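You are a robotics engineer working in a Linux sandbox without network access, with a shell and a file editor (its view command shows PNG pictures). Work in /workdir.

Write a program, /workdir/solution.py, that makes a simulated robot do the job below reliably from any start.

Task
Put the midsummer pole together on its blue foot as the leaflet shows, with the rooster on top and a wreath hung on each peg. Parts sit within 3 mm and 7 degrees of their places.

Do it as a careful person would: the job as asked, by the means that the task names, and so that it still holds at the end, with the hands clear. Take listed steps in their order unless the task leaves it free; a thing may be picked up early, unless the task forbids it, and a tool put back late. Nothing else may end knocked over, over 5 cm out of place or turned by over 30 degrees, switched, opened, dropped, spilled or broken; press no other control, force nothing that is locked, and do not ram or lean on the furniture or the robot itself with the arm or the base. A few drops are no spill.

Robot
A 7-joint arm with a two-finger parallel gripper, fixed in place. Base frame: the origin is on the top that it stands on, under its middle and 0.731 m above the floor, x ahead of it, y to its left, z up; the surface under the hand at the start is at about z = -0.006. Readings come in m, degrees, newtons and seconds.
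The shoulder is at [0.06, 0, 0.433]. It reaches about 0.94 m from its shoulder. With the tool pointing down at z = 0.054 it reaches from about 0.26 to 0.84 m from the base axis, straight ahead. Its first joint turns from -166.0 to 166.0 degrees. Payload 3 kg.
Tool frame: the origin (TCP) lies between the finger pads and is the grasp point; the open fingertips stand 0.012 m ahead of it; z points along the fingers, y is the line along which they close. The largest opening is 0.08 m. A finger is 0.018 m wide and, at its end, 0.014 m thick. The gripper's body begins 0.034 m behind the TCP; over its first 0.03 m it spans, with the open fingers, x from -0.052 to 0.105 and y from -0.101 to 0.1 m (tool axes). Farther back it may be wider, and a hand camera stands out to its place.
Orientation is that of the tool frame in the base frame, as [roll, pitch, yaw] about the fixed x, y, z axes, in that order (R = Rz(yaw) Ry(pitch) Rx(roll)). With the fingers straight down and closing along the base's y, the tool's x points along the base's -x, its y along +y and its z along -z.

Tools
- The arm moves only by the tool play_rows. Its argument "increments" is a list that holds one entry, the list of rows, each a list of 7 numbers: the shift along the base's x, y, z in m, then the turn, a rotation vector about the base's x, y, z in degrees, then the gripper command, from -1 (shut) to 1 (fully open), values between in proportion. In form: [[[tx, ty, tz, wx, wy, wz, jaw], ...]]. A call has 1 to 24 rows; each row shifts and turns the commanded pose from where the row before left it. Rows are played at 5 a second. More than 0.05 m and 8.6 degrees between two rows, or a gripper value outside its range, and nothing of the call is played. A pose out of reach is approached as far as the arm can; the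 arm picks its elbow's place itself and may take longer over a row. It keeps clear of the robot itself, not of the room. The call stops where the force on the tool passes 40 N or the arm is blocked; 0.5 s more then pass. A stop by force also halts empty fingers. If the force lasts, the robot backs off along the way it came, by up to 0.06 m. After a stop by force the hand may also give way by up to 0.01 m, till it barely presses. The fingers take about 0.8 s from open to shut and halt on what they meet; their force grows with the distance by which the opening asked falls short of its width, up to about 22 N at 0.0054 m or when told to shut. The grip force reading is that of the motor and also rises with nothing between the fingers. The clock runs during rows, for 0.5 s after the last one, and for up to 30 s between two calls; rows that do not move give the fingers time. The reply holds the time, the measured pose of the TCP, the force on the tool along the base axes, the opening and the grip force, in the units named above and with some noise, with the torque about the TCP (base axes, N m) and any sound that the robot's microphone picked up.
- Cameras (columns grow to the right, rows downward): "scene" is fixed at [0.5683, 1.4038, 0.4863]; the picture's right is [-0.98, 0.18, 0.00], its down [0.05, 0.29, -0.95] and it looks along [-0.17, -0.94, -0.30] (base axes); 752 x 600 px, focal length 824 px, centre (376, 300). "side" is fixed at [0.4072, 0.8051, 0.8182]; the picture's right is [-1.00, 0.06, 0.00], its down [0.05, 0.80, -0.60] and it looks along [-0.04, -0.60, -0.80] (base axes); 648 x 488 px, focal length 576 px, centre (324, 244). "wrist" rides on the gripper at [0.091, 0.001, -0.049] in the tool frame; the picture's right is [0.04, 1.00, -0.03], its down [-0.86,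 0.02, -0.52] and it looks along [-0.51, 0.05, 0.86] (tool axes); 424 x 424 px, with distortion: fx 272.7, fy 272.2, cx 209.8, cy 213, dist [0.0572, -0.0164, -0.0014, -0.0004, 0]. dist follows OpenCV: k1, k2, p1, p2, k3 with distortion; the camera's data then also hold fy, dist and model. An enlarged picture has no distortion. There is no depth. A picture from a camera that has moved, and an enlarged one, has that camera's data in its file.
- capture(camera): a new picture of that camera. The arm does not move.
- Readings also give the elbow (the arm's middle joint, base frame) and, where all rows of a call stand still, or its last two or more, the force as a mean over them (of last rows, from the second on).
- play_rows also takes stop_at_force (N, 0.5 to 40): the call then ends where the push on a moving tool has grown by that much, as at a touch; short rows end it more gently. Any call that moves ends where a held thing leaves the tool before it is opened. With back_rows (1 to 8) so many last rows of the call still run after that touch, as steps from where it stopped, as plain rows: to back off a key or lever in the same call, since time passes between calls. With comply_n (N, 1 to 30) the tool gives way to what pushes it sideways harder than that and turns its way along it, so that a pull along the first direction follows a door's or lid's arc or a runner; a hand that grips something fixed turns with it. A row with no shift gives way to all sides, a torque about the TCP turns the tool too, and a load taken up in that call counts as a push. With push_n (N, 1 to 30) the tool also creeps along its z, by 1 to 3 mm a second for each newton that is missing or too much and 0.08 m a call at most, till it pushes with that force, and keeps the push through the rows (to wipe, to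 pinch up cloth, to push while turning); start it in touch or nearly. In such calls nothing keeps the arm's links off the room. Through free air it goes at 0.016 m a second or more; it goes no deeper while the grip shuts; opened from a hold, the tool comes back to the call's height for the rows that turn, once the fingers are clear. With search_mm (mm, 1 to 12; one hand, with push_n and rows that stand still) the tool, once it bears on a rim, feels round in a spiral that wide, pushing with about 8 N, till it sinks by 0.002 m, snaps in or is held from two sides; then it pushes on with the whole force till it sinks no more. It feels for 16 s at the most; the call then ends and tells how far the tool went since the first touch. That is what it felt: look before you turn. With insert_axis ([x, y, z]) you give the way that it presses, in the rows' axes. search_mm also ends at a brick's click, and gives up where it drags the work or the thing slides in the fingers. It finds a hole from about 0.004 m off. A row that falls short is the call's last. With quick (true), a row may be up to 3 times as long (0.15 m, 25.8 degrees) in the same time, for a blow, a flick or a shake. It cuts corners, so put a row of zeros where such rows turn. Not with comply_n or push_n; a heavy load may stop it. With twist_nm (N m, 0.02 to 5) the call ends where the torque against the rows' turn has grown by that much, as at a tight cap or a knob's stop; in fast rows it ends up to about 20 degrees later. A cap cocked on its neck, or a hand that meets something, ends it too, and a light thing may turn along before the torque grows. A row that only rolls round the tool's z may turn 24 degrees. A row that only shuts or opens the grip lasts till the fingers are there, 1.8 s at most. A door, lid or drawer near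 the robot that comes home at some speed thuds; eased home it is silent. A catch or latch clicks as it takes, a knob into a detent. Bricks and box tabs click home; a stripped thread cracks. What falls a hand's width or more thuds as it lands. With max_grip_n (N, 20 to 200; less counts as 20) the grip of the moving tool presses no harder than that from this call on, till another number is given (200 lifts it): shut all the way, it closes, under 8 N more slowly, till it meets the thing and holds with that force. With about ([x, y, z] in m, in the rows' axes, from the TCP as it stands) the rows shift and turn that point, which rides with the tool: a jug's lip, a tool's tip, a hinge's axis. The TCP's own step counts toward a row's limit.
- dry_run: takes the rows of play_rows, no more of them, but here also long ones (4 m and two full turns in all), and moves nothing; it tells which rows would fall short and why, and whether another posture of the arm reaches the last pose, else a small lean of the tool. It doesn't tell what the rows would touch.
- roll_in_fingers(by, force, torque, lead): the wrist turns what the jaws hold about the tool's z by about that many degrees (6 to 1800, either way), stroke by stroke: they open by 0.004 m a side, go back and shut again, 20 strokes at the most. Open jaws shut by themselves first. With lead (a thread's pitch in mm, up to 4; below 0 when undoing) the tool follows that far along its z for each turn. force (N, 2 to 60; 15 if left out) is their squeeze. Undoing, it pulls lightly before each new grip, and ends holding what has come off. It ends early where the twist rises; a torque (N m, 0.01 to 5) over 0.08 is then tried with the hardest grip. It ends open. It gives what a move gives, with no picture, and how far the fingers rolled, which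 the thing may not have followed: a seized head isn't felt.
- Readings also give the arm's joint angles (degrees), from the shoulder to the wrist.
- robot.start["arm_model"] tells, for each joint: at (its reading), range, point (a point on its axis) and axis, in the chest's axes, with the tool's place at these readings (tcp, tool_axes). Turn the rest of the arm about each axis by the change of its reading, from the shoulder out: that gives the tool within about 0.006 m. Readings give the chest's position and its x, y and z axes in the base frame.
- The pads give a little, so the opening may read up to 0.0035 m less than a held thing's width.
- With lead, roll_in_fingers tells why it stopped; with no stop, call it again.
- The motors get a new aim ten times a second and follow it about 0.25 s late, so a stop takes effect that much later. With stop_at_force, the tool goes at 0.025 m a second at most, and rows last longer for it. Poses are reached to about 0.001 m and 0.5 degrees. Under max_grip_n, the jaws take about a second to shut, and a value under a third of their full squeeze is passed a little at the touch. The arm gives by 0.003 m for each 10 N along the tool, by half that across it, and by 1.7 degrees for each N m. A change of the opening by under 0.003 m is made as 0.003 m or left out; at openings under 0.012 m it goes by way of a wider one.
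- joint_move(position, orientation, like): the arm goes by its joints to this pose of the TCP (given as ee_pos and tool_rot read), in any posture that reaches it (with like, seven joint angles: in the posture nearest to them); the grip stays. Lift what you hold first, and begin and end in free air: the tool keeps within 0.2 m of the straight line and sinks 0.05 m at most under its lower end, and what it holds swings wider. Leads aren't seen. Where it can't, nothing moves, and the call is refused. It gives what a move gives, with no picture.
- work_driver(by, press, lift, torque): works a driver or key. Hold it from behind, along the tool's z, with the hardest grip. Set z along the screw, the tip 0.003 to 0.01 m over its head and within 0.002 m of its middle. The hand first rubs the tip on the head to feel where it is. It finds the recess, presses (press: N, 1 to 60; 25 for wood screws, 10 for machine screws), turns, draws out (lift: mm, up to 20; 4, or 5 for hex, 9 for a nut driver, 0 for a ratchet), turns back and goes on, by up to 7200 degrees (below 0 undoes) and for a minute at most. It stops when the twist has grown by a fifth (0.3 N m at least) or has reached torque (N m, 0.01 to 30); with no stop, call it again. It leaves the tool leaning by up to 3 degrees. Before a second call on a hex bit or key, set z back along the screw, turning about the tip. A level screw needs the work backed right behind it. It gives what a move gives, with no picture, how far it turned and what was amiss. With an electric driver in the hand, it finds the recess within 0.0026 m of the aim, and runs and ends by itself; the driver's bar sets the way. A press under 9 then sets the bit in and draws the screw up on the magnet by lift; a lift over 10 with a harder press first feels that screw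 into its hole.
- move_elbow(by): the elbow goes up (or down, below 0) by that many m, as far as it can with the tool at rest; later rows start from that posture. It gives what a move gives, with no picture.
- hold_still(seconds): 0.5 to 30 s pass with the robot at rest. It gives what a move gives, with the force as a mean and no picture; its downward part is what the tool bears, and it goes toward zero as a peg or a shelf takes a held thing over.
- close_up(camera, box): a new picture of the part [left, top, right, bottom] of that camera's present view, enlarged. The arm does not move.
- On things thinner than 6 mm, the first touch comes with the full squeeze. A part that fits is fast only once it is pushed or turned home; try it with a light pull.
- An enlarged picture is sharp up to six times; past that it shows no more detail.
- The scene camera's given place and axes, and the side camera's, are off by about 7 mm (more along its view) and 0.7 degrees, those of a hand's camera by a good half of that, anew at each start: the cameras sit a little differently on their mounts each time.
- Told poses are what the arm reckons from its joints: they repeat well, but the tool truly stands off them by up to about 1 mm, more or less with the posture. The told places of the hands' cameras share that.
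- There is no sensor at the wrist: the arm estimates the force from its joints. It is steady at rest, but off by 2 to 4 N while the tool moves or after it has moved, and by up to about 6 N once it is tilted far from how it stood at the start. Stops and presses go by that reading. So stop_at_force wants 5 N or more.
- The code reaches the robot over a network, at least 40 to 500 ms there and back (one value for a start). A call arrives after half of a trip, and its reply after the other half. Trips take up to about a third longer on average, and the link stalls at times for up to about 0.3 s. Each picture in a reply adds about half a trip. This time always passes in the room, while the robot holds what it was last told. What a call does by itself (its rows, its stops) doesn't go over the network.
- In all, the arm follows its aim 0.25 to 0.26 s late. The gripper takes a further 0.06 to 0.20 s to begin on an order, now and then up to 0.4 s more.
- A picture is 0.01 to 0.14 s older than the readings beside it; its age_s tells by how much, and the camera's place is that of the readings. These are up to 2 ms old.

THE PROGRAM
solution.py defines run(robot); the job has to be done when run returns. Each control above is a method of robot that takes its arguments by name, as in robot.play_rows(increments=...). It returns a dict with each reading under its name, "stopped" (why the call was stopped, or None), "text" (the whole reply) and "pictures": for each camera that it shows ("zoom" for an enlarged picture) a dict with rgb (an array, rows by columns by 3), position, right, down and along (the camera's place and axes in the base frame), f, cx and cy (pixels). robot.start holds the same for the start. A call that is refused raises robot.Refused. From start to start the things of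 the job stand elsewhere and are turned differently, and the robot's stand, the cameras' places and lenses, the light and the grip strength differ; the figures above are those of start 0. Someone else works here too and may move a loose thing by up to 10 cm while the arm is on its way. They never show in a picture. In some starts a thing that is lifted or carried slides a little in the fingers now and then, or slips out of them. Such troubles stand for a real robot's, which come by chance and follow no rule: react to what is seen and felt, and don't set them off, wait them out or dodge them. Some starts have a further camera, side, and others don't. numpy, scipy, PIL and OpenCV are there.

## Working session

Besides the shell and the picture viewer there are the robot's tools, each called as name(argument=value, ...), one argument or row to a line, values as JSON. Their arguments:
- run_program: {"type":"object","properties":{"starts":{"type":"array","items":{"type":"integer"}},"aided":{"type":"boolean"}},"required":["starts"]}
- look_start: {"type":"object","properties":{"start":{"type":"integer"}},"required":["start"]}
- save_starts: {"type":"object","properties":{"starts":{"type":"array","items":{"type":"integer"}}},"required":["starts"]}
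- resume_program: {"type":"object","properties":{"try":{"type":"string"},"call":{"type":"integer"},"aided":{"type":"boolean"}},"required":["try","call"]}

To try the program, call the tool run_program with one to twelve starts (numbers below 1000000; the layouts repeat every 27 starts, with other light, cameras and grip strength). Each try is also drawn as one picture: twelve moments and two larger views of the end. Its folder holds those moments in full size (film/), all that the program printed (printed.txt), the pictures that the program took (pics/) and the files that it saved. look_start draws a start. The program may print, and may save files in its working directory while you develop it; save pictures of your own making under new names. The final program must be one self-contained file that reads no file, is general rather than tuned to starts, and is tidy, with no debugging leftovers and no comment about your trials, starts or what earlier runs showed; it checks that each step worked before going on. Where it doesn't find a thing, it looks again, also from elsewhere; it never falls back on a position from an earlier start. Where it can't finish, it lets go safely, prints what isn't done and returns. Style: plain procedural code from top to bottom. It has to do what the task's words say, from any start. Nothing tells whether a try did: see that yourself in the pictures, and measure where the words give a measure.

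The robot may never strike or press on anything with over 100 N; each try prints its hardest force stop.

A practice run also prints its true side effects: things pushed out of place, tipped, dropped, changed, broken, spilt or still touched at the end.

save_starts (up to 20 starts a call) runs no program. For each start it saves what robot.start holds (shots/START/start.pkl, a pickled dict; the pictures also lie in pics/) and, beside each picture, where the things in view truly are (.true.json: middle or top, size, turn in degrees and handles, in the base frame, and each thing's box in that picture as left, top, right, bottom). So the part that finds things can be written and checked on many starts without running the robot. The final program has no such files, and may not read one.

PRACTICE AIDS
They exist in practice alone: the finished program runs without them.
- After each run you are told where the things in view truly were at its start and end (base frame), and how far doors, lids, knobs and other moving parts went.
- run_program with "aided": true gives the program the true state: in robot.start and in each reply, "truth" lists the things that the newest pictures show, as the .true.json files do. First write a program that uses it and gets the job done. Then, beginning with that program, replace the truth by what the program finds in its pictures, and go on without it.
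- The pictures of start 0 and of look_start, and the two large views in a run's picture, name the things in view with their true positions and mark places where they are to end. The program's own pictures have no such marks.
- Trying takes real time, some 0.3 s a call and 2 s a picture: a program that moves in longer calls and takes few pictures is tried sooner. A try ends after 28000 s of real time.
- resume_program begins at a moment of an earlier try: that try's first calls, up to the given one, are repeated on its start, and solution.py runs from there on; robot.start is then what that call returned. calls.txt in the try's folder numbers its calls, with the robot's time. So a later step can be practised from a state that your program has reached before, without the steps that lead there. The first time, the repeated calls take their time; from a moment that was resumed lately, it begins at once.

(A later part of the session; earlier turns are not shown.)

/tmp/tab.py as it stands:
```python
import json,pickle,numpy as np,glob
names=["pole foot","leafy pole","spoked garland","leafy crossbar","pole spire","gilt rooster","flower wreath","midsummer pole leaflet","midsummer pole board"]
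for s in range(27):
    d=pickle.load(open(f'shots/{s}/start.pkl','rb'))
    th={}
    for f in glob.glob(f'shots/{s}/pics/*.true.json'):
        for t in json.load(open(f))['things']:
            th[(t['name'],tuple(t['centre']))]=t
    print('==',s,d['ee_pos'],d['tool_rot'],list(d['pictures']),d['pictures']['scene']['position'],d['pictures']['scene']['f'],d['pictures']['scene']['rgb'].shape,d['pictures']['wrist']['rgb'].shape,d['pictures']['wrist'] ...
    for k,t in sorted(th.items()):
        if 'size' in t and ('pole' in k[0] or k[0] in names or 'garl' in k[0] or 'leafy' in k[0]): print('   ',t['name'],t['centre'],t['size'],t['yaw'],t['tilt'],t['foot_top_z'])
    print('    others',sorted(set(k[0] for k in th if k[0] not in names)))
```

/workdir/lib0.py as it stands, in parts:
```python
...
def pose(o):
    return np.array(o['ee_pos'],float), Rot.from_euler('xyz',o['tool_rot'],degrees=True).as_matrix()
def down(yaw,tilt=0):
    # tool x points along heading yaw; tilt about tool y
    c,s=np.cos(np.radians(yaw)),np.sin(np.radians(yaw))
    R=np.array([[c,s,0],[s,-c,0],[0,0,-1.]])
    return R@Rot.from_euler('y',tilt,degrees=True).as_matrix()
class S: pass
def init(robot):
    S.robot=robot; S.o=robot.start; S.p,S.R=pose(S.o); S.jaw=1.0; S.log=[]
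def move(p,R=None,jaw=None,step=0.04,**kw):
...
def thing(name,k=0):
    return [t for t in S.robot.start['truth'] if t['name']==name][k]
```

```bash
cd /workdir && head -22 runs/004_start5/printed.txt | cut -c1-250; cat runs/004_start5/calls.txt; cat runs/004_start5/pics/001_wrist.json; echo;  sed -i 's/for s in range(27)/import sys\nfor s in map(int,sys.argv[1:])/' /tmp/tab.py; python3 /tmp/tab.py 27 28 1000 | cut -c1-170
```

```text
{'name': 'pole foot', 'centre': [0.454, 0.129, 0.018], 'size': [0.086, 0.086, 0.04], 'yaw': -75.0, 'tilt': 0, 'foot_top_z': [-0.002, 0.038]}
move [0.454 0.129 0.3  ] err [0.3 0.1 0.2] [-0.1  0.  -0.1] t 1.3 real 0.87 [] [8.9, -10.3, 9.6, 152.0, 2.6, 38.4, 16.4]
clock: 1.3
ee_pos: [0.4543, 0.1291, 0.3002]
tool_rot: [-179.9, -0.1, 179.8]
force: [-0.4, 0.0, 0.3]
torque: [0.05, -0.14, -0.02]
width: 0.08
finger_force: 0.0
joint angles: [8.9, -10.3, 9.6, 152.0, 2.6, 38.4, 16.4]
elbow: [0.081, 0.0169, 0.7581]
joints allow a turn about the tool's z of: [110.0, -230.0]
chest position: [-0.0, -0.0003, 0.4331]
chest axes: [[1.0, 0.0, 0.0], [0.0, 1.0, 0.0], [0.0, 0.0, 1.0]]
dict_keys(['stopped', 'text', 'clock', 'ee_pos', 'tool_rot', 'force', 'torque', 'width', 'finger_force', 'joint angles', 'elbow', "joints allow a turn about the tool's z of", 'chest position', 'chest axes', 'truth', 'pictures'])
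0.731889009475708
taken
dict_keys(['stopped', 'text', 'taken', 'truth', 'pictures']) [0.3689 0.1244 0.3459]
0.7169134616851807
1.05 times; it has an f, cx and cy of its own
{'position': array([0.3689, 0.1241, 0.3458]), 'right': array([0.035 , 0.9991, 0.0247]), 'down': array([ 0.7928, -0.0429,  0.6079]), 'along': array([ 0.6084, -0.0016, -0.7936]), 'f': 268.4, 'cx': 211.8, 'cy': 211.8, 'age_s': 0.128, 'rgb': (424, 424, 3
2.03 times; it has an f, cx and cy of its own
1 1.3 s play_rows
2 1.7 s capture
3 2.3 s close_up
4 2.9 s close_up
5 3.8 s dry_run
6 4.1 s dry_run
7 7.4 s play_rows
8 10.7 s play_rows
9 14.0 s play_rows
10 15.3 s hold_still
11 15.7 s capture
12 18.8 s joint_move
13 19.2 s capture

== 27 [0.1371, 0.4987, 0.3324] [180.0, 0.0, -180.0] ['scene', 'wrist', 'side'] [0.1756 1.1314 0.3013] 813.5 (600, 752, 3) (424, 424, 3) 313.8
    flower wreath [0.222, 0.106, 0.023] [0.053, 0.053, 0.009] 54.0 90 [-0.003, 0.05]
    flower wreath [0.297, 0.167, 0.023] [0.053, 0.053, 0.009] 46.0 90 [-0.003, 0.05]
    gilt rooster [0.327, 0.132, 0.018] [0.039, 0.012, 0.042] 17.0 0 [-0.003, 0.039]
    leafy crossbar [0.47, 0.448, 0.005] [0.164, 0.04, 0.015] 66.0 0 [-0.003, 0.012]
    leafy pole [0.515, 0.368, 0.079] [0.018, 0.018, 0.163] -114.0 0 [-0.003, 0.16]
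    pole foot [0.419, 0.272, 0.017] [0.086, 0.086, 0.04] -117.0 0 [-0.003, 0.037]
    pole spire [0.277, 0.054, 0.029] [0.018, 0.018, 0.063] -40.0 0 [-0.003, 0.06]
    spoked garland [0.624, 0.45, 0.004] [0.057, 0.054, 0.014] -147.0 0 [-0.003, 0.011]
    others []
== 28 [0.3571, -0.3285, 0.2601] [-180.0, 0.0, 180.0] ['scene', 'wrist', 'side'] [ 0.4381 -1.0654  0.3773] 824.2 (600, 752, 3) (424, 424, 3) 274.5
    flower wreath [0.455, -0.411, 0.028] [0.053, 0.053, 0.009] 126.0 90 [0.002, 0.054]
    flower wreath [0.517, -0.481, 0.028] [0.053, 0.053, 0.009] 124.0 90 [0.002, 0.054]
    gilt rooster [0.645, -0.376, 0.023] [0.039, 0.012, 0.042] -76.0 0 [0.002, 0.044]
    leafy crossbar [0.226, -0.171, 0.009] [0.164, 0.04, 0.015] 137.0 0 [0.002, 0.017]
    leafy pole [0.363, -0.134, 0.083] [0.018, 0.018, 0.163] -118.0 0 [0.002, 0.165]
    midsummer pole board [0.406, -0.253, 0.009] [0.56, 0.22, 0.026] -48.0 0 [-0.004, 0.022]
    pole foot [0.422, -0.24, 0.022] [0.086, 0.086, 0.04] -78.0 0 [0.002, 0.042]
    pole spire [0.538, -0.378, 0.033] [0.018, 0.018, 0.063] 150.0 0 [0.002, 0.065]
    spoked garland [0.293, 0.014, 0.009] [0.057, 0.054, 0.014] -62.0 0 [0.002, 0.016]
    others []
== 1000 [0.4638, -0.0915, 0.3481] [180.0, 0.0, -179.9] ['scene', 'wrist', 'side'] [ 0.4449 -1.0576  0.4013] 824.2 (600, 752, 3) (424, 424, 3) 274.9
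    flower wreath [0.455, -0.411, 0.024] [0.053, 0.053, 0.009] 126.0 90 [-0.003, 0.05]
    flower wreath [0.517, -0.481, 0.024] [0.053, 0.053, 0.009] 124.0 90 [-0.003, 0.05]
    gilt rooster [0.645, -0.376, 0.018] [0.039, 0.012, 0.042] -76.0 0 [-0.003, 0.039]
    leafy crossbar [0.226, -0.171, 0.005] [0.164, 0.04, 0.015] 137.0 0 [-0.003, 0.012]
    leafy pole [0.363, -0.134, 0.079] [0.018, 0.018, 0.163] -118.0 0 [-0.003, 0.16]
    midsummer pole board [0.406, -0.253, 0.004] [0.56, 0.22, 0.026] -48.0 0 [-0.009, 0.017]
    midsummer pole leaflet [0.727, -0.068, 0.124] [0.42, 0.193, 0.265] -52.0 0 [-0.009, 0.257]
    pole foot [0.422, -0.24, 0.017] [0.086, 0.086, 0.04] -78.0 0 [-0.003, 0.037]
    pole spire [0.538, -0.378, 0.029] [0.018, 0.018, 0.063] 150.0 0 [-0.003, 0.06]
    spoked garland [0.293, 0.014, 0.004] [0.057, 0.054, 0.014] -62.0 0 [-0.003, 0.011]
    others ['disc player play key']cat: runs/004_start5/pics/001_wrist.json: No such file or directory
```

View /workdir/runs/004_start5/film.png

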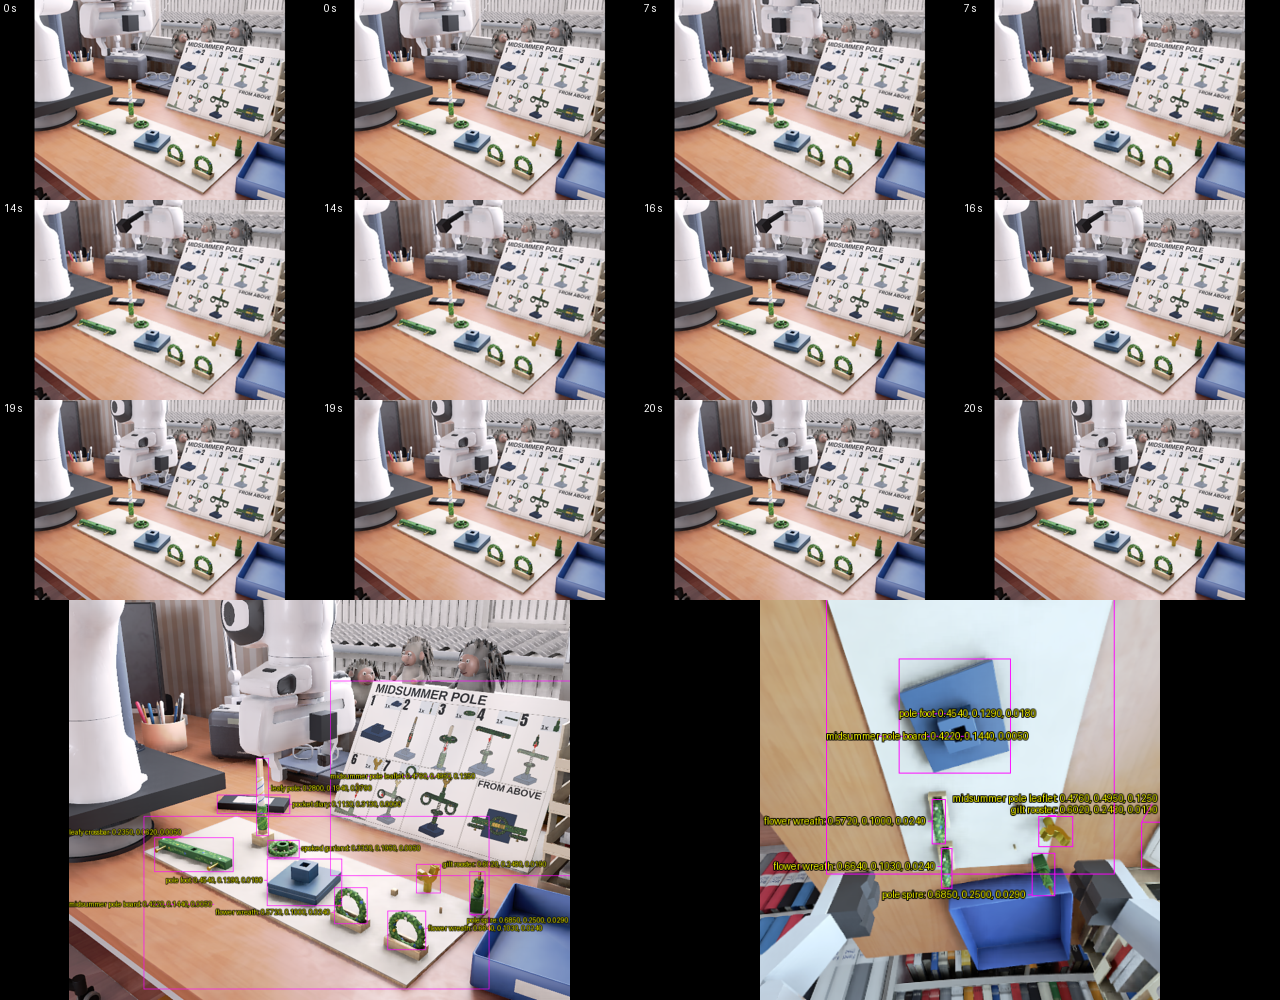

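```bash
cd /workdir && python3 - <<'E'
import pickle,numpy as np,os
from scipy.spatial.transform import Rotation as Rot
np.set_printoptions(precision=3,suppress=True,linewidth=200)
for s in sorted(map(int,os.listdir('shots')))[:30:2]:
    d=pickle.load(open(f'shots/{s}/start.pkl','rb'))
    R=Rot.from_euler('xyz',d['tool_rot'],degrees=True).as_matrix(); p=np.array(d['ee_pos'])
    c=d['pictures']['wrist']
    v=p-c['position']
    print(s,R.T@(c['position']-p),R.T@c['along'],c['f'],'tcp px',round(c['cx']+c['f']*v@c['right']/(v@c['along'])),round(c['cy']+c['f']*v@c['down']/(v@c['along'])),c['dist'][:2],d['chest position'],d['arm_model']['point'][0])
E
cat >> lib0.py <<'E'
def proj(c,p):
    d=np.array(p)-c['position']
    return np.array([c['cx']+c['f']*d@c['right']/(d@c['along']), c['cy']+c['f']*d@c['down']/(d@c['along'])])
def mount():
    st=S.robot.start; p,R=pose(st); c=st['pictures']['wrist']
    return R.T@(c['position']-p), R.T@np.array([c['right'],c['down'],c['along']]).T
def wristcam():
    p,R=pose(S.o); t,M=mount(); c=dict(S.robot.start['pictures']['wrist']); A=R@M
    c.update(position=p+R@t,right=A[:,0],down=A[:,1],along=A[:,2]); return c
def zoom(P,rad,tag,cam='wrist'):
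    c=wristcam() if cam=='wrist' else S.robot.start['pictures'][cam]
    H,W=c['rgb'].shape[:2]
    if P is None: box=[0,0,W,H]
    else:
        u=proj(c,P); r=min(max(H/12,rad*c['f']/((np.array(P)-c['position'])@c['along'])),H/2)
        u=np.clip(u,r,[W-r,H-r]); box=[int(u[0]-r),int(u[1]-r),int(u[0]+r),int(u[1]+r)]
    z=S.robot.close_up(camera=cam,box=box)['pictures']['zoom']
    z.update(tag=tag,cam=cam,ee=S.o['ee_pos'],rot=S.o['tool_rot'],q=S.o['joint angles'])
    S.log.append(z); return z
def view(P,d,yaw,tilt=0):
    R=down(yaw,tilt); t,M=mount()
    return np.array(P)-d*(R@M[:,2])-R@t,R
def dump():
    pickle.dump((S.log,S.robot.start.get('truth')),open('log.pkl','wb'))
E
cat lib0.py > solution.py; cat >> solution.py <<'E'
def run(robot):
    init(robot)
    flip=False
    for name,dz,rad,d in [('pole foot',0,0.07,0.24),('spoked garland',0,0.035,0.2),('gilt rooster',0,0.03,0.18),('pole spire',0,0.035,0.18),('flower wreath',0,0.035,0.18)]:
        c=np.array(thing(name)['centre'])
        ys=[100,170,250,340]
        if flip: ys=ys[::-1]
        flip=not flip
        for y in ys:
            p,R=view(c,d,y)
            move(p,R)
            zoom(c,rad,name)
            if name=='pole foot': zoom(c+[0,0,0.015],0.025,name)
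            zoom(None,0,'full')
    move(S.p+[0,0,0.15])
    move([0.45,0.1,0.25],down(260))
    for name,dz,rad,d,ys in [('leafy pole',0.07,0.025,0.17,[260,350,290]),('leafy crossbar',0,0.09,0.33,[270,320,370])]:
        c=np.array(thing(name)['centre'])
        for y in ys:
            p,R=view(c+[0,0,dz],d,y)
            move(p,R)
            zoom(c+[0,0,dz],rad,name)
            if name=='leafy pole':
                zoom(c,0.04,name);zoom(c-[0,0,0.06],0.03,name)
            else: zoom(c,0.03,name)
            zoom(None,0,'full')
    for t in robot.start['truth'][:8]:
        for cam in ('scene','side'):
            zoom(t['centre'],max(t['size'])*0.6,t['name'],cam)
    c=np.array(thing('leafy pole')['centre'])
    zoom(c+[0,0,0.04],0.04,'leafy pole','scene');zoom(c-[0,0,0.04],0.04,'leafy pole','scene')
    dump()
E
```

```text
0 [ 0.091  0.001 -0.049] [-0.514  0.047  0.856] 272.7 tcp px 192 374 [ 0.057 -0.016] [-0.0, 0.0, 0.4329] [0.06, 0.0, 0.0]
2 [ 0.091 -0.006 -0.051] [-0.501  0.06   0.863] 310.2 tcp px 233 401 [ 0.098 -0.033] [0.0002, 0.0001, 0.4329] [0.06, 0.0, 0.0]
4 [ 0.091  0.002 -0.048] [-0.538 -0.022  0.843] 271.4 tcp px 217 365 [ 0.064 -0.027] [0.0001, -0.0001, 0.433] [0.06, 0.0, 0.0]
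6 [ 0.091  0.004 -0.047] [-0.622 -0.01   0.783] 337.2 tcp px 180 354 [ 0.071 -0.023] [-0.0001, 0.0, 0.4328] [0.06, 0.0, 0.0]
8 [ 0.09  -0.006 -0.047] [-0.611 -0.045  0.791] 289.3 tcp px 240 337 [ 0.054 -0.008] [0.0001, -0.0002, 0.4331] [0.06, 0.0, 0.0]
10 [ 0.092 -0.005 -0.048] [-0.555 -0.013  0.831] 299.6 tcp px 252 372 [ 0.037 -0.003] [0.0001, -0.0, 0.433] [0.06, 0.0, 0.0]
12 [ 0.093 -0.004 -0.048] [-0.534 -0.059  0.844] 303.1 tcp px 223 384 [ 0.082 -0.021] [-0.0001, 0.0001, 0.433] [0.06, 0.0, 0.0]
14 [ 0.091 -0.004 -0.051] [-0.591 -0.062  0.804] 312.1 tcp px 256 351 [ 0.088 -0.01 ] [-0.0, 0.0, 0.4328] [0.06, 0.0, 0.0]
16 [ 0.094 -0.004 -0.05 ] [-0.614 -0.047  0.788] 291.1 tcp px 230 344 [ 0.064 -0.021] [-0.0001, 0.0001, 0.4329] [0.06, 0.0, 0.0]
18 [ 0.083  0.004 -0.046] [-0.564 -0.034  0.825] 338.7 tcp px 199 378 [ 0.086 -0.027] [-0.0001, -0.0, 0.4332] [0.06, 0.0, 0.0]
20 [ 0.086 -0.    -0.05 ] [-0.504 -0.033  0.863] 271.6 tcp px 226 359 [ 0.039 -0.008] [-0.0, -0.0, 0.433] [0.06, 0.0, 0.0]
22 [ 0.09   0.005 -0.048] [-0.491  0.043  0.87 ] 266.7 tcp px 173 380 [ 0.051 -0.004] [-0.0001, -0.0002, 0.433] [0.06, 0.0, 0.0]
24 [ 0.087  0.003 -0.049] [-0.578  0.019  0.816] 265.3 tcp px 190 335 [0.044 0.007] [-0.0001, -0.0, 0.4331] [0.06, 0.0, 0.0]
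26 [ 0.086  0.003 -0.046] [-0.538 -0.043  0.842] 306.8 tcp px 230 380 [ 0.086 -0.009] [0.0001, 0.0001, 0.4328] [0.06, 0.0, 0.0]
28 [ 0.087 -0.004 -0.046] [-0.53  -0.072  0.845] 274.5 tcp px 251 359 [ 0.064 -0.007] [-0.0002, 0.0001, 0.433] [0.06, 0.0, 0.0]
```

run_program(
  starts=[2],
  aided=true,
)

```text
start 2: the program ran to its end; ended at 91 s after 111 calls; force stops 0; side effects: none; picture: runs/006_start2/film.png
truly, at the start (base frame, m): pole foot middle [0.459, 0.092, 0.021], turned -172.0 degrees; leafy pole middle [0.33, 0.176, 0.082], turned 82.0 degrees; spoked garland middle [0.556, 0.151, 0.008], turned -146.0 degrees; leafy crossbar middle [0.281, 0.045, 0.008], turned -178.0 degrees; pole spire middle [0.709, 0.138, 0.032], turned 106.0 degrees; gilt rooster middle [0.629, 0.199, 0.022], turned -10.0 degrees; flower wreath middle [0.606, 0.031, 0.027], turned 161.0 degrees; flower wreath middle [0.703, 0.033, 0.027], turned 171.0 degrees; midsummer pole board middle [0.468, 0.116, 0.008], turned -2.0 degrees
truly, at the end (base frame, m): pole foot middle [0.459, 0.092, 0.021], turned -172.0 degrees; leafy pole middle [0.33, 0.176, 0.082], turned 82.0 degrees; spoked garland middle [0.556, 0.151, 0.008], turned -146.0 degrees; leafy crossbar middle [0.281, 0.045, 0.008], turned -178.0 degrees; pole spire middle [0.709, 0.138, 0.032], turned 106.0 degrees; gilt rooster middle [0.629, 0.199, 0.022], turned -10.0 degrees; flower wreath middle [0.606, 0.031, 0.027], turned 161.0 degrees; flower wreath middle [0.703, 0.033, 0.027], turned 171.0 degrees; midsummer pole board middle [0.468, 0.116, 0.008], turned -2.0 degrees; midsummer pole leaflet middle [0.519, 0.48, 0.127], turned 1.0 degrees
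truly, parts that move: disc player play key slides from 0 (shut) to 2 (open) mm: -0 at the start, -0 to -0 on the way, -0 at the end
 2.4, 28.3, 27.2]
move [0.6335 0.1981 0.1268] err [-0.84 -1.77  0.19] [-0.13 -0.06  0.3 ] t 34.6 real 1.98 [] [5.1, 39.2, 13.3, 112.6, -17.1, 30.0, -40.0]
move [0.6299 0.2035 0.1268] err [-1.43 -0.94  0.19] [ 0.  -0.   0.2] t 38.3 real 2.16 [] [-10.6, 43.6, 29.6, 111.5, -36.9, 34.6, -116.7]
move [0.7099 0.1425 0.1368] err [-0.93 -1.34  0.09] [ 0.03  0.09 -0.  ] t 40.2 real 0.94 [] [-14.4, 49.9, 29.6, 97.1, -33.9, 42.4, -127.8]
move [0.7135 0.1371 0.1368] err [-0.44 -1.07 -0.01] [-0.  -0.  -0.2] t 43.9 real 1.88 [] [-0.6, 45.8, 13.4, 97.7, -15.5, 38.2, -48.7]
move [0.7089 0.1334 0.1368] err [-1.17 -0.87 -0.21] [ 0.31  0.05 -0.2 ] t 47.4 real 1.75 [] [13.0, 43.9, -1.6, 99.7, 2.4, 36.4, 20.2]
move [0.7046 0.1365 0.1368] err [-1.21 -0.54  0.59] [ 0.02 -0.1  -0.1 ] t 50.4 real 1.67 [] [26.0, 44.7, -14.9, 100.2, 17.5, 37.2, 81.3]
move [0.6016 0.0295 0.1318] err [-1.21 -0.74 -0.11] [ 0.17 -0.38  0.2 ] t 52.5 real 1.06 [] [19.9, 31.8, -14.7, 126.8, 20.1, 23.2, 68.5]
move [0.6059 0.0264 0.1318] err [-0.57 -1.27 -0.11] [-0.06  0.21  0.3 ] t 55.5 real 1.73 [] [4.9, 31.1, -1.9, 126.1, 2.3, 23.0, 10.7]
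move [0.6105 0.0301 0.1318] err [-0.34 -1.67 -0.21] [-0.22 -0.03  0.  ] t 59.1 real 2.06 [] [-11.7, 32.6, 13.0, 124.7, -17.7, 24.4, -54.5]
move [0.6069 0.0355 0.1318] err [-1.33 -1.44 -0.41] [-0.22 -0.03  0.2 ] t 62.8 real 2.16 [] [-29.1, 36.5, 29.5, 123.8, -38.0, 28.7, -130.3]
move [0.6069 0.0355 0.2818] err [-0.53 -0.84 -0.01] [-0.16 -0.15 -0.1 ] t 64.8 real 1.01 [] [-41.7, 17.0, 45.8, 126.8, -18.3, 42.5, -143.4]
move [0.45 0.1  0.25] err [-1.4 -1.1 -0.7] [-0.41 -0.03 -0.2 ] t 67.7 real 1.98 [] [-32.5, -6.6, 48.7, 155.8, 9.5, 29.0, -72.1]
move [0.3349 0.1809 0.2482] err [-1.71 -0.91  0.12] [-0.23 -0.16 -0.1 ] t 69.2 real 1.02 [] [-10.2, -23.3, 52.8, 167.3, 35.4, 32.4, -70.6]
move [0.3251 0.1809 0.2482] err [-0.79 -1.11 -0.38] [-0.39  0.07  0.2 ] t 73.5 real 2.12 [] [7.2, -19.8, 33.3, 169.6, 21.8, 29.2, -150.6]
move [0.3318 0.1827 0.2482] err [-1.   -0.81 -0.58] [-0.16  0.15 -0.2 ] t 76.9 real 1.72 [] [-4.9, -21.3, 46.8, 167.8, 30.9, 31.2, -97.1]
move [ 0.2946 -0.0295  0.2423] err [ 24.63 144.52   4.11] [ 0.29  0.14 13.8 ] t 79.1 real 0.79 [] [-15.4, -33.8, 53.8, 173.7, 47.4, 37.9, -111.2]
move [0.3468 0.0075 0.2423] err [ 24.9  145.6    3.71] [-0.25  0.16 13.9 ] t 82.1 real 1.31 [] [-18.8, -17.8, 51.7, 164.3, 28.2, 30.2, -147.3]
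move [0.352  0.0713 0.2423] err [ 24.77 145.     4.11] [-0.16 -0.15 14.1 ] t 85.0 real 1.42 [] [-12.8, -9.8, 50.3, 158.8, 15.6, 28.3, -180.7]
```

```bash
cd /workdir && head -10 runs/006_start2/printed.txt | cut -c1-100; ls runs/006_start2; cat > show.py <<'E'
import pickle,sys,numpy as np,cv2
def mont(ims,cols,w,out,labels=None):
    ims=[cv2.resize(i,(w,int(w*i.shape[0]/i.shape[1])),interpolation=cv2.INTER_AREA if w<i.shape[1] else cv2.INTER_CUBIC) for i in ims]
    h=max(i.shape[0] for i in ims); rows=(len(ims)+cols-1)//cols
    M=np.zeros((h*rows,w*cols,3),np.uint8)
    for k,i in enumerate(ims):
        if i.ndim==2: i=np.dstack([i]*3)
        i=i.copy()
        if labels is not None: cv2.putText(i,str(labels[k]),(3,14),0,0.5,(255,0,0),1)
        M[k//cols*h:k//cols*h+i.shape[0],k%cols*w:(k%cols+1)*w]=i
    cv2.imwrite(out,M[...,::-1],[1,90])
if __name__=='__main__':
    log,tr=pickle.load(open(sys.argv[1],'rb'))
    idx=[i for i,z in enumerate(log) if eval(sys.argv[2])]
    mont([log[i]['rgb'] for i in idx],int(sys.argv[3]),int(sys.argv[4]),'v/a.jpg',idx)
E
python3 show.py runs/006_start2/log.pkl "z['tag']!='full' and z['cam']=='wrist' and i<54" 7 270
```

```text
move [0.4458 0.1195 0.1776] err [-0.54 -0.53 -0.  ] [-0.1  -0.02  0.1 ] t 2.9 real 1.92 [] [12.1, 9.
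move [0.4286 0.0891 0.1776] err [-0.33 -0.65  0.4 ] [ 0.08 -0.12  0.4 ] t 6.2 real 1.75 [] [-1.7, 6.
move [0.4566 0.0616 0.1776] err [-0.63 -0.58  0.4 ] [-0.03  0.22  0.1 ] t 10.0 real 1.98 [] [-17.2, 
move [0.4894 0.0896 0.1776] err [-1.32 -1.03 -0.  ] [ 0.  -0.   0.4] t 13.9 real 1.94 [] [-30.1, 16.
move [0.5668 0.1532 0.1301] err [-0.66 -0.43 -0.18] [-0.03  0.22  0.1 ] t 16.1 real 1.0 [] [-16.4, 3
move [0.5582 0.1402 0.1301] err [-1.13 -0.74  0.62] [-0.16 -0.15  0.  ] t 19.8 real 2.02 [] [0.8, 29
move [0.5458 0.1469 0.1301] err [-0.79 -1.03  0.02] [ 0.08 -0.12 -0.1 ] t 23.2 real 2.01 [] [19.0, 2
move [0.5487 0.1592 0.1301] err [-0.28 -0.6   0.22] [ 0.12 -0.08 -0.3 ] t 26.3 real 1.72 [] [35.7, 2
move [0.6246 0.1975 0.1268] err [-0.71 -0.54  0.09] [-0.03  0.2  -0.  ] t 28.1 real 1.02 [] [35.4, 3
move [0.6289 0.1944 0.1268] err [-0.37 -0.97  0.09] [-0.21 -0.06 -0.  ] t 31.2 real 1.83 [] [21.1, 3
calls.txt
film
film.png
log.pkl
pics
printed.txt
solution.py
```

View /workdir/v/a.jpg

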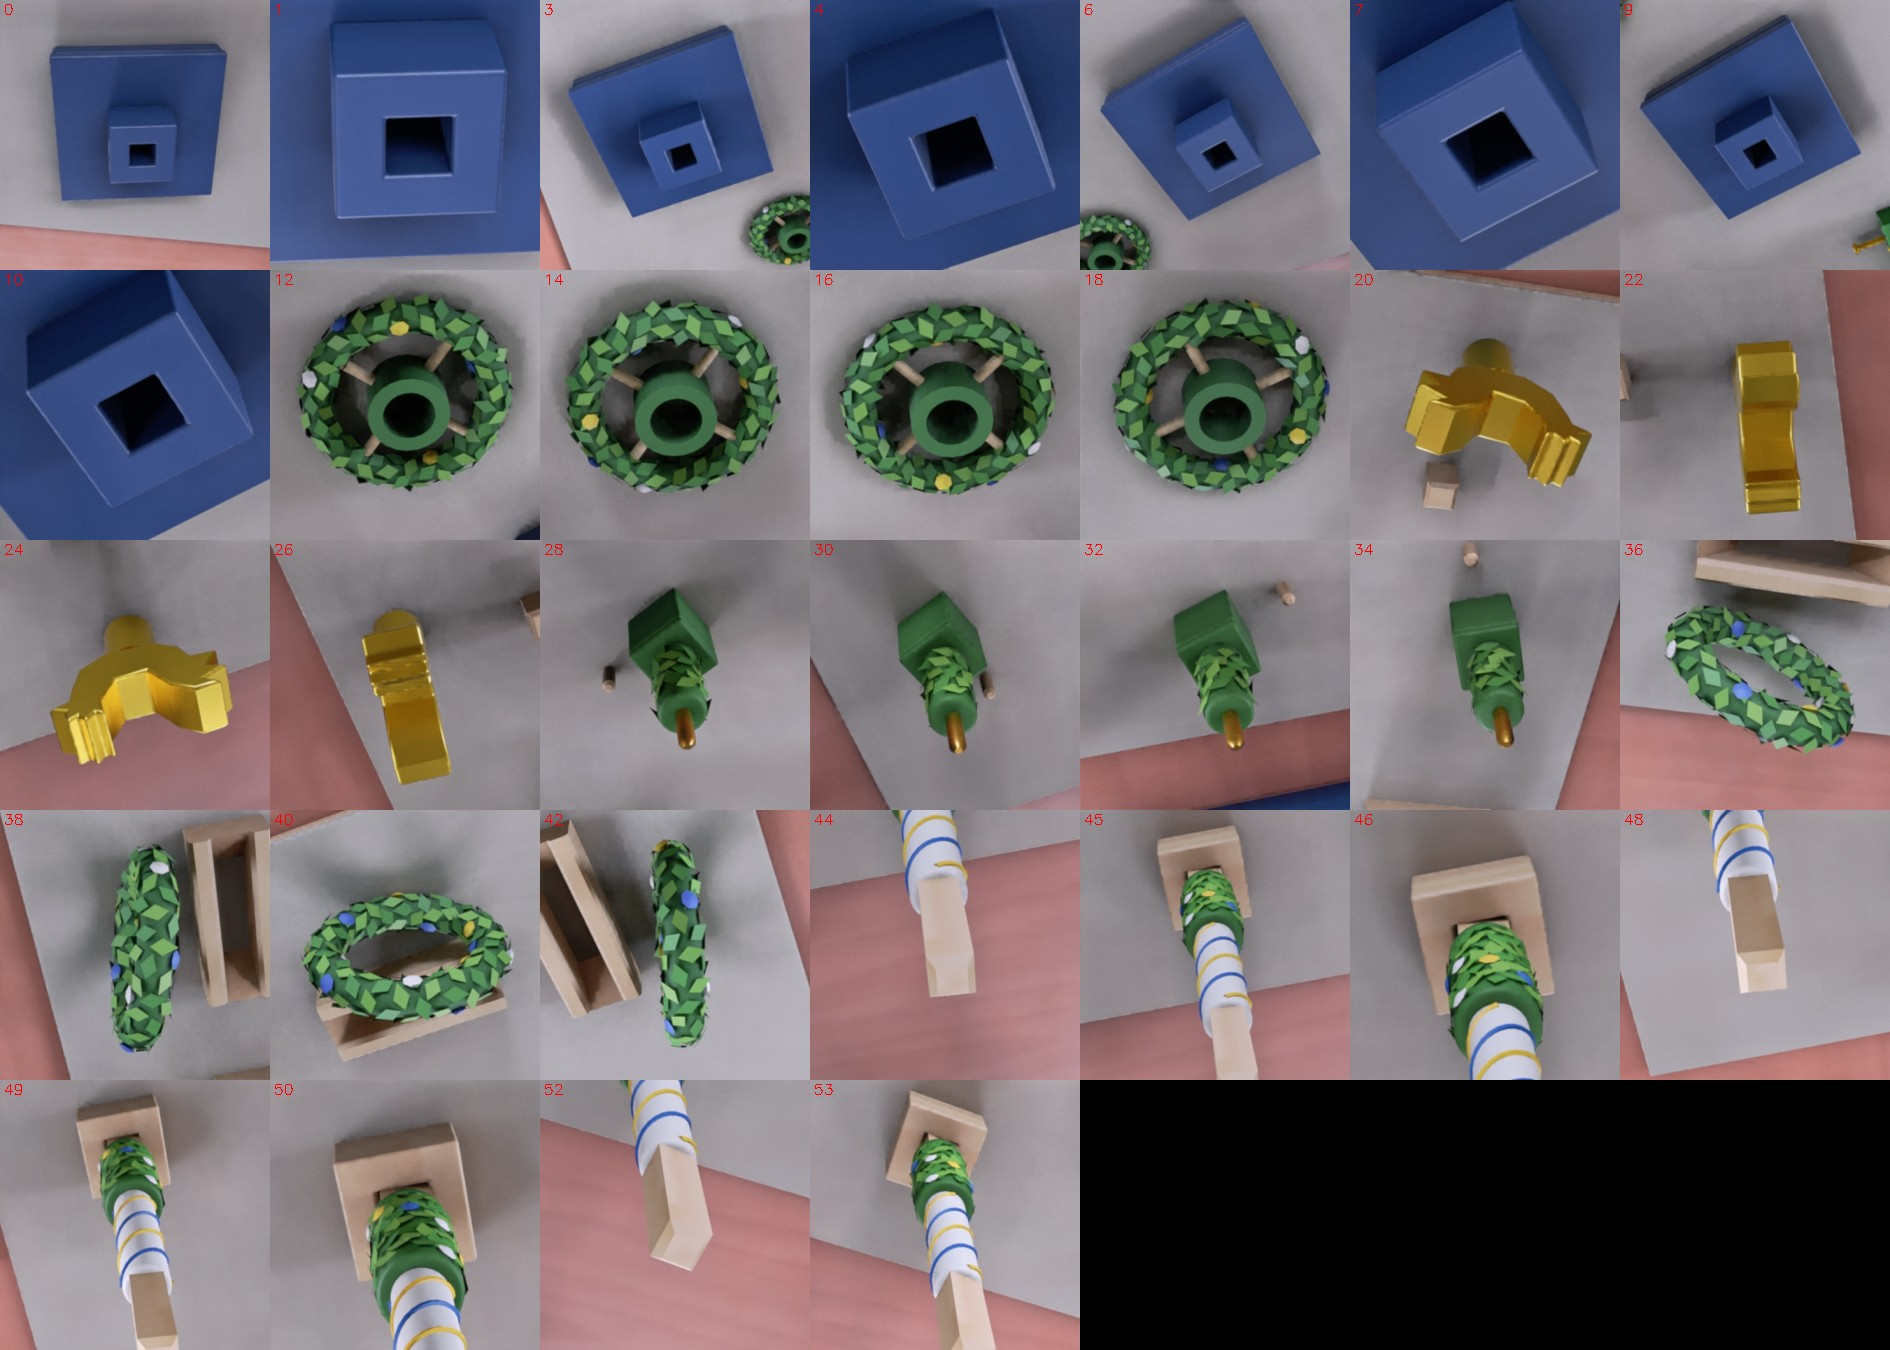

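```bash
cd /workdir && cat > rect.py <<'E'
import pickle,sys,numpy as np,cv2,json
from show import mont
def load(d,n):
    c={k:np.array(v) if isinstance(v,list) else v for k,v in json.load(open(f'{d}/pics/{n}.json')).items()}
    c['rgb']=cv2.imread(f'{d}/pics/{n}.png')[...,::-1].copy(); return c
def proj(c,P):
    d=P-c['position']; z=d@c['along']
    return np.stack([c['cx']+c['f']*(d@c['right'])/z,c['cy']+c['f']*(d@c['down'])/z],-1)
def rect(c,O,U,V,ur,vr,s=12,g=5):
    u=np.arange(ur[0]*s,ur[1]*s)/s; v=np.arange(vr[1]*s,vr[0]*s,-1)/s
    P=np.array(O)+u[None,:,None]*np.array(U)/1000+v[:,None,None]*np.array(V)/1000
    m=proj(c,P).astype(np.float32)-0.5
    im=cv2.remap(c['rgb'],m[...,0],m[...,1],cv2.INTER_CUBIC); o=im.copy()
    for a in range(ur[0],ur[1]):
        if a%g==0: cv2.line(o,((a-ur[0])*s,0),((a-ur[0])*s,9999),(255,0,0),1)
    for a in range(vr[0],vr[1]):
        if a%g==0: cv2.line(o,(0,(vr[1]-a)*s),(9999,(vr[1]-a)*s),(255,0,0),1)
    im=cv2.addWeighted(im,0.7,o,0.3,0)
    for a in range(ur[0],ur[1]):
        if a%(g)==0: cv2.putText(im,str(a),((a-ur[0])*s+2,12),0,0.4,(0,0,255),1)
    for a in range(vr[0],vr[1]):
        if a%(g)==0: cv2.putText(im,str(a),(0,(vr[1]-a)*s-2),0,0.4,(0,0,255),1)
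    return im
E
python3 - <<'E'
from rect import *
d='runs/003_start5'
def side(c,P):
    v=np.array(P)-c['position']; v[2]=0; v/=np.linalg.norm(v); return np.array([v[1],-v[0],0])
c=load(d,'003_zoom'); P=[0.28,0.194,-0.002]
a=rect(c,P,side(c,P),[0,0,1],(-35,35),(-20,180),s=6,g=10)
c=load(d,'009_zoom'); P=[0.685,0.25,-0.002]
b=rect(c,P,side(c,P),[0,0,1],(-30,30),(-20,80))
c=load(d,'012_zoom'); P=[0.602,0.248,-0.002]; y=np.radians(72)
e=rect(c,P,[np.cos(y),np.sin(y),0],[0,0,1],(-35,35),(-30,70))
cv2.imwrite('v/a.jpg',np.hstack([a,b,e])[...,::-1])
E
```

```text
(no output)
```

View /workdir/v/a.jpg

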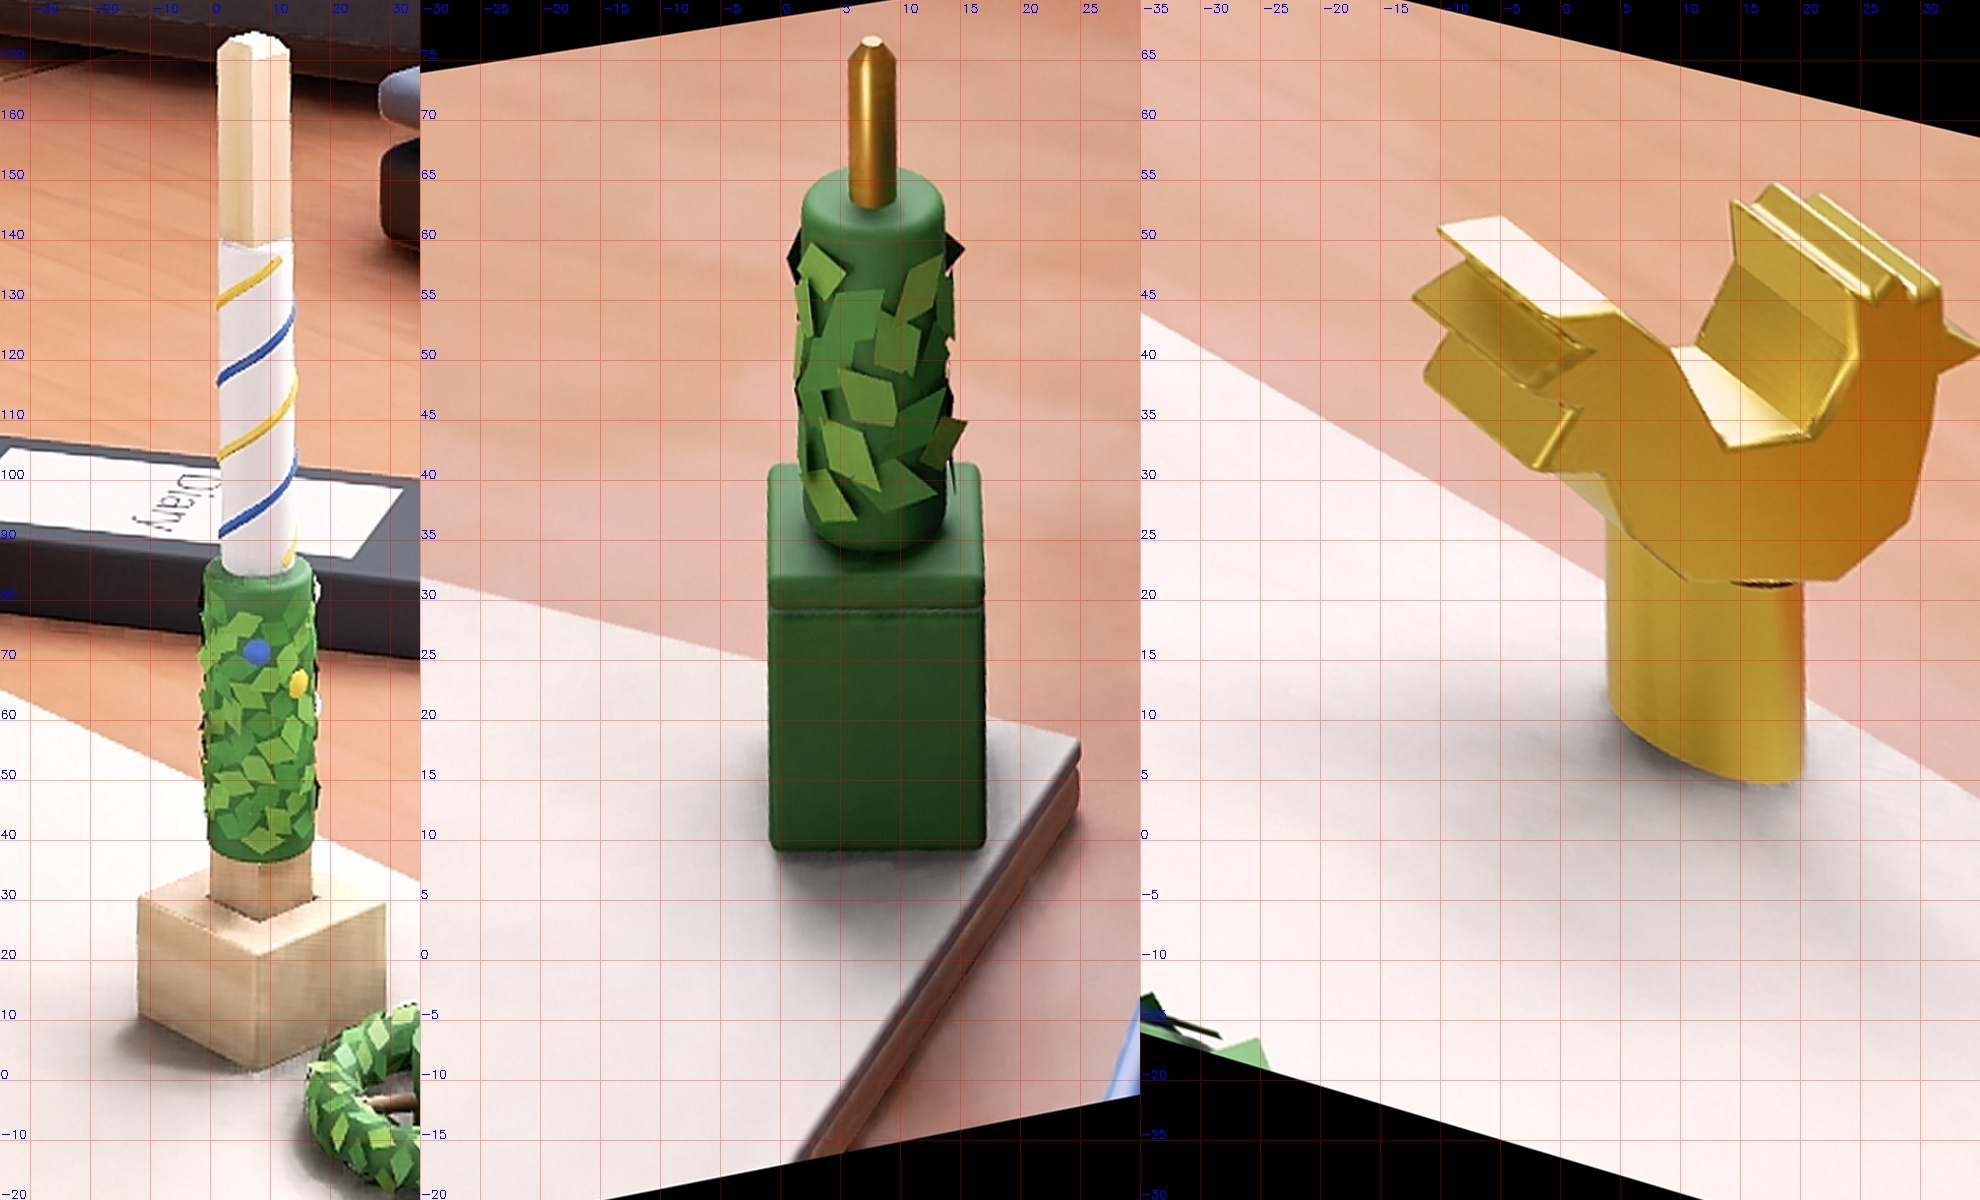

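```bash
cd /workdir && cat lib0.py > solution.py; cat >> solution.py <<'E'
def run(robot):
    init(robot)
    f=np.array(thing('pole foot')['centre']); sc=robot.start['pictures']['scene']
    P=f+[0.03,0,0.09]
    v=P-sc['position']; az=np.degrees(np.arctan2(v[1],v[0]))%360
    move(P+[0,0,0.15])
    for y in (az-90,az,az-180):
        move(P,down(y))
        zoom(P+[0,0,0.07],0.13,'hand','scene'); zoom(P+[0,0,0.02],0.06,'hand','scene')
    move(P+[0,0,0.05],down(az-90))
    for d in ([0.0003,0,0],[0.0003,0,0],[0.0003,0,0],[-0.0005,0,0],[-0.0005,0,0],[0,0.0005,0],[0,0.0005,0],[0,-0.001,0],[0,0,-0.001],[0,0,-0.01],[0,0,-0.01],[0,0,0.02],[0,0,0],[0,0,0]):
        move(S.p+d)
    for j in (0.5,0,-0.5,-0.7,-1,1):
        o=move(S.p,jaw=j); print(j,o['width'],o['finger_force'])
        if j in (-0.5,): zoom(None,0,'fingers')
    move(P+[0,0,0.15])
    for name,dz,rad,d,ys in [('leafy crossbar',0,0.09,0.27,[120,200,290,370]),('leafy pole',0.07,0.025,0.17,[370,300,220,140])]:
        c=np.array(thing(name)['centre'])
        for y in ys:
            p,R=view(c+[0,0,dz],d,y)
            move(p,R)
            zoom(c+[0,0,dz],rad,name)
            if name=='leafy pole':
                zoom(c,0.04,name);zoom(c-[0,0,0.07],0.03,name)
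            else:
                a=np.radians(thing(name)['yaw']); u=np.array([np.cos(a),np.sin(a),0])
                zoom(c,0.03,name);zoom(c+0.065*u,0.03,name);zoom(c-0.065*u,0.03,name)
            zoom(None,0,'full')
    move(P+[0,0,0.2])
    for t in robot.start['truth'][:8]:
        zoom(t['centre'],max(t['size'])*0.6,t['name'],'scene')
    c=np.array(thing('leafy pole')['centre'])
    zoom(c+[0,0,0.04],0.04,'leafy pole','scene');zoom(c-[0,0,0.04],0.04,'leafy pole','scene')
    dump()
E
```

```text
(no output)
```

run_program(
  starts=[6],
  aided=true,
)

```text
start 6: the program ran to its end; ended at 54 s after 88 calls; force stops 0; side effects: none; picture: runs/007_start6/film.png
truly, at the start (base frame, m): pole foot middle [0.378, 0.144, 0.017], turned 124.0 degrees; leafy pole middle [0.579, 0.196, 0.078], turned 124.0 degrees; spoked garland middle [0.68, 0.234, 0.004], turned -178.0 degrees; leafy crossbar middle [0.519, 0.305, 0.004], turned 21.0 degrees; pole spire middle [0.283, 0.001, 0.028], turned -17.0 degrees; gilt rooster middle [0.231, -0.091, 0.012], turned -179.0 degrees; flower wreath middle [0.27, 0.077, 0.023], turned 41.0 degrees; flower wreath middle [0.2, 0.017, 0.023], turned 41.0 degrees; midsummer pole board middle [0.415, 0.135, 0.004], turned -139.0 degrees; pocket diary middle [0.829, 0.126, -0.001], turned -67.0 degrees
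truly, at the end (base frame, m): pole foot middle [0.378, 0.144, 0.017], turned 124.0 degrees; leafy pole middle [0.579, 0.196, 0.078], turned 124.0 degrees; spoked garland middle [0.68, 0.234, 0.004], turned -178.0 degrees; leafy crossbar middle [0.519, 0.305, 0.004], turned 21.0 degrees; pole spire middle [0.283, 0.001, 0.028], turned -17.0 degrees; gilt rooster middle [0.231, -0.091, 0.012], turned -179.0 degrees; flower wreath middle [0.27, 0.077, 0.023], turned 41.0 degrees; flower wreath middle [0.2, 0.017, 0.023], turned 41.0 degrees; midsummer pole board middle [0.415, 0.135, 0.004], turned -139.0 degrees
.0, 148.6, -90.2, 45.5, -208.5]
move [0.4079 0.144  0.156 ] err [ -0.7   0.3 -39.4] [  0.11  -0.21 -70.34] t 24.9 real 0.71 [] [-59.1, 53.1, 63.0, 148.6, -90.2, 45.5, -208.5]
0.5 0.0599 0.0
move [0.4079 0.144  0.156 ] err [ -0.7   0.3 -39.5] [  0.11  -0.21 -70.34] t 25.8 real 0.69 [] [-59.1, 53.1, 63.0, 148.6, -90.2, 45.5, -208.5]
0 0.04 0.1
move [0.4079 0.144  0.156 ] err [ -0.8   0.3 -39.5] [  0.11  -0.21 -70.34] t 26.8 real 0.62 [] [-59.1, 53.1, 63.0, 148.6, -90.2, 45.5, -208.5]
-0.5 0.02 0.1
move [0.4079 0.144  0.156 ] err [ -0.8   0.3 -39.5] [  0.11  -0.21 -70.34] t 27.9 real 0.7 [] [-59.1, 53.1, 63.0, 148.6, -90.2, 45.5, -208.5]
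-0.7 0.0119 0.0
move [0.4079 0.144  0.156 ] err [ -0.8   0.3 -39.6] [  0.11  -0.21 -70.34] t 28.9 real 0.98 [] [-59.1, 53.1, 63.0, 148.6, -90.2, 45.5, -208.5]
-1 0.0 19.3
move [0.4079 0.144  0.156 ] err [ -0.8   0.4 -39. ] [ 5.000e-02 -3.000e-01 -7.034e+01] t 30.4 real 1.02 [] [-59.2, 53.0, 63.1, 148.7, -90.1, 45.5, -208.5]
1 0.0799 0.1
move [0.408 0.144 0.257] err [-1.000e-01  4.000e-01 -1.351e+02] [  0.11  -0.21 -70.34] t 31.2 real 0.55 [] [-61.7, 55.8, 65.5, 148.9, -90.6, 48.8, -209.1]
move [0.4792 0.3709 0.1686] err [   1.27   -0.58 -134.01] [ -0.36  -0.4  -70.6 ] t 34.1 real 1.93 [] [-18.4, 78.5, 58.3, 110.0, -89.3, 56.9, -141.2]
move [0.4472 0.2773 0.1686] err [   4.89   13.12 -134.51] [  0.33  -0.36 -80.9 ] t 38.0 real 1.91 [] [-28.3, 71.1, 54.2, 123.5, -93.2, 50.2, -208.7]
move [0.5467 0.2332 0.1686] err [ -94.52   57.19 -134.41] [ 6.70e-01 -2.00e-02 -1.71e+02] t 39.2 real 0.48 [] [-25.9, 68.1, 52.0, 123.5, -91.0, 46.9, -208.5]
move [0.5945 0.3198 0.1686] err [-142.31  -29.44 -134.51] [ -0.41  -0.32 109.1 ] t 40.5 real 0.44 [] [-25.9, 68.1, 52.0, 123.5, -91.0, 47.0, -208.5]
move [0.5931 0.201  0.2343] err [-139.48   84.58 -196.71] [ -0.46  -0.43 109.1 ] t 41.8 real 0.47 [] [-26.7, 67.4, 52.1, 124.1, -90.7, 46.8, -209.0]
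move [0.5885 0.1845 0.2343] err [-139.14   84.82 -196.61] [-8.100e-01  8.000e-02  1.091e+02] t 44.7 real 1.48 [] [-29.0, 66.8, 52.1, 126.2, -91.9, 47.0, -139.0]
move [0.5693 0.1846 0.2343] err [-139.52   84.69 -196.81] [  0.16   0.95 109.1 ] t 47.9 real 1.38 [] [-29.8, 67.0, 52.6, 128.4, -92.5, 47.6, -57.7]
move [0.5661 0.2036 0.2343] err [-139.     84.44 -196.81] [ 8.500e-01 -2.000e-02  1.091e+02] t 51.0 real 1.36 [] [-29.1, 69.6, 54.0, 127.2, -93.5, 49.0, 23.5]
move [0.408 0.144 0.307] err [-139.1   84.3 -197.1] [  0.8   -0.28 109.2 ] t 53.0 real 0.84 [] [-44.0, 54.1, 62.9, 158.2, -99.5, 46.4, 39.7]
```

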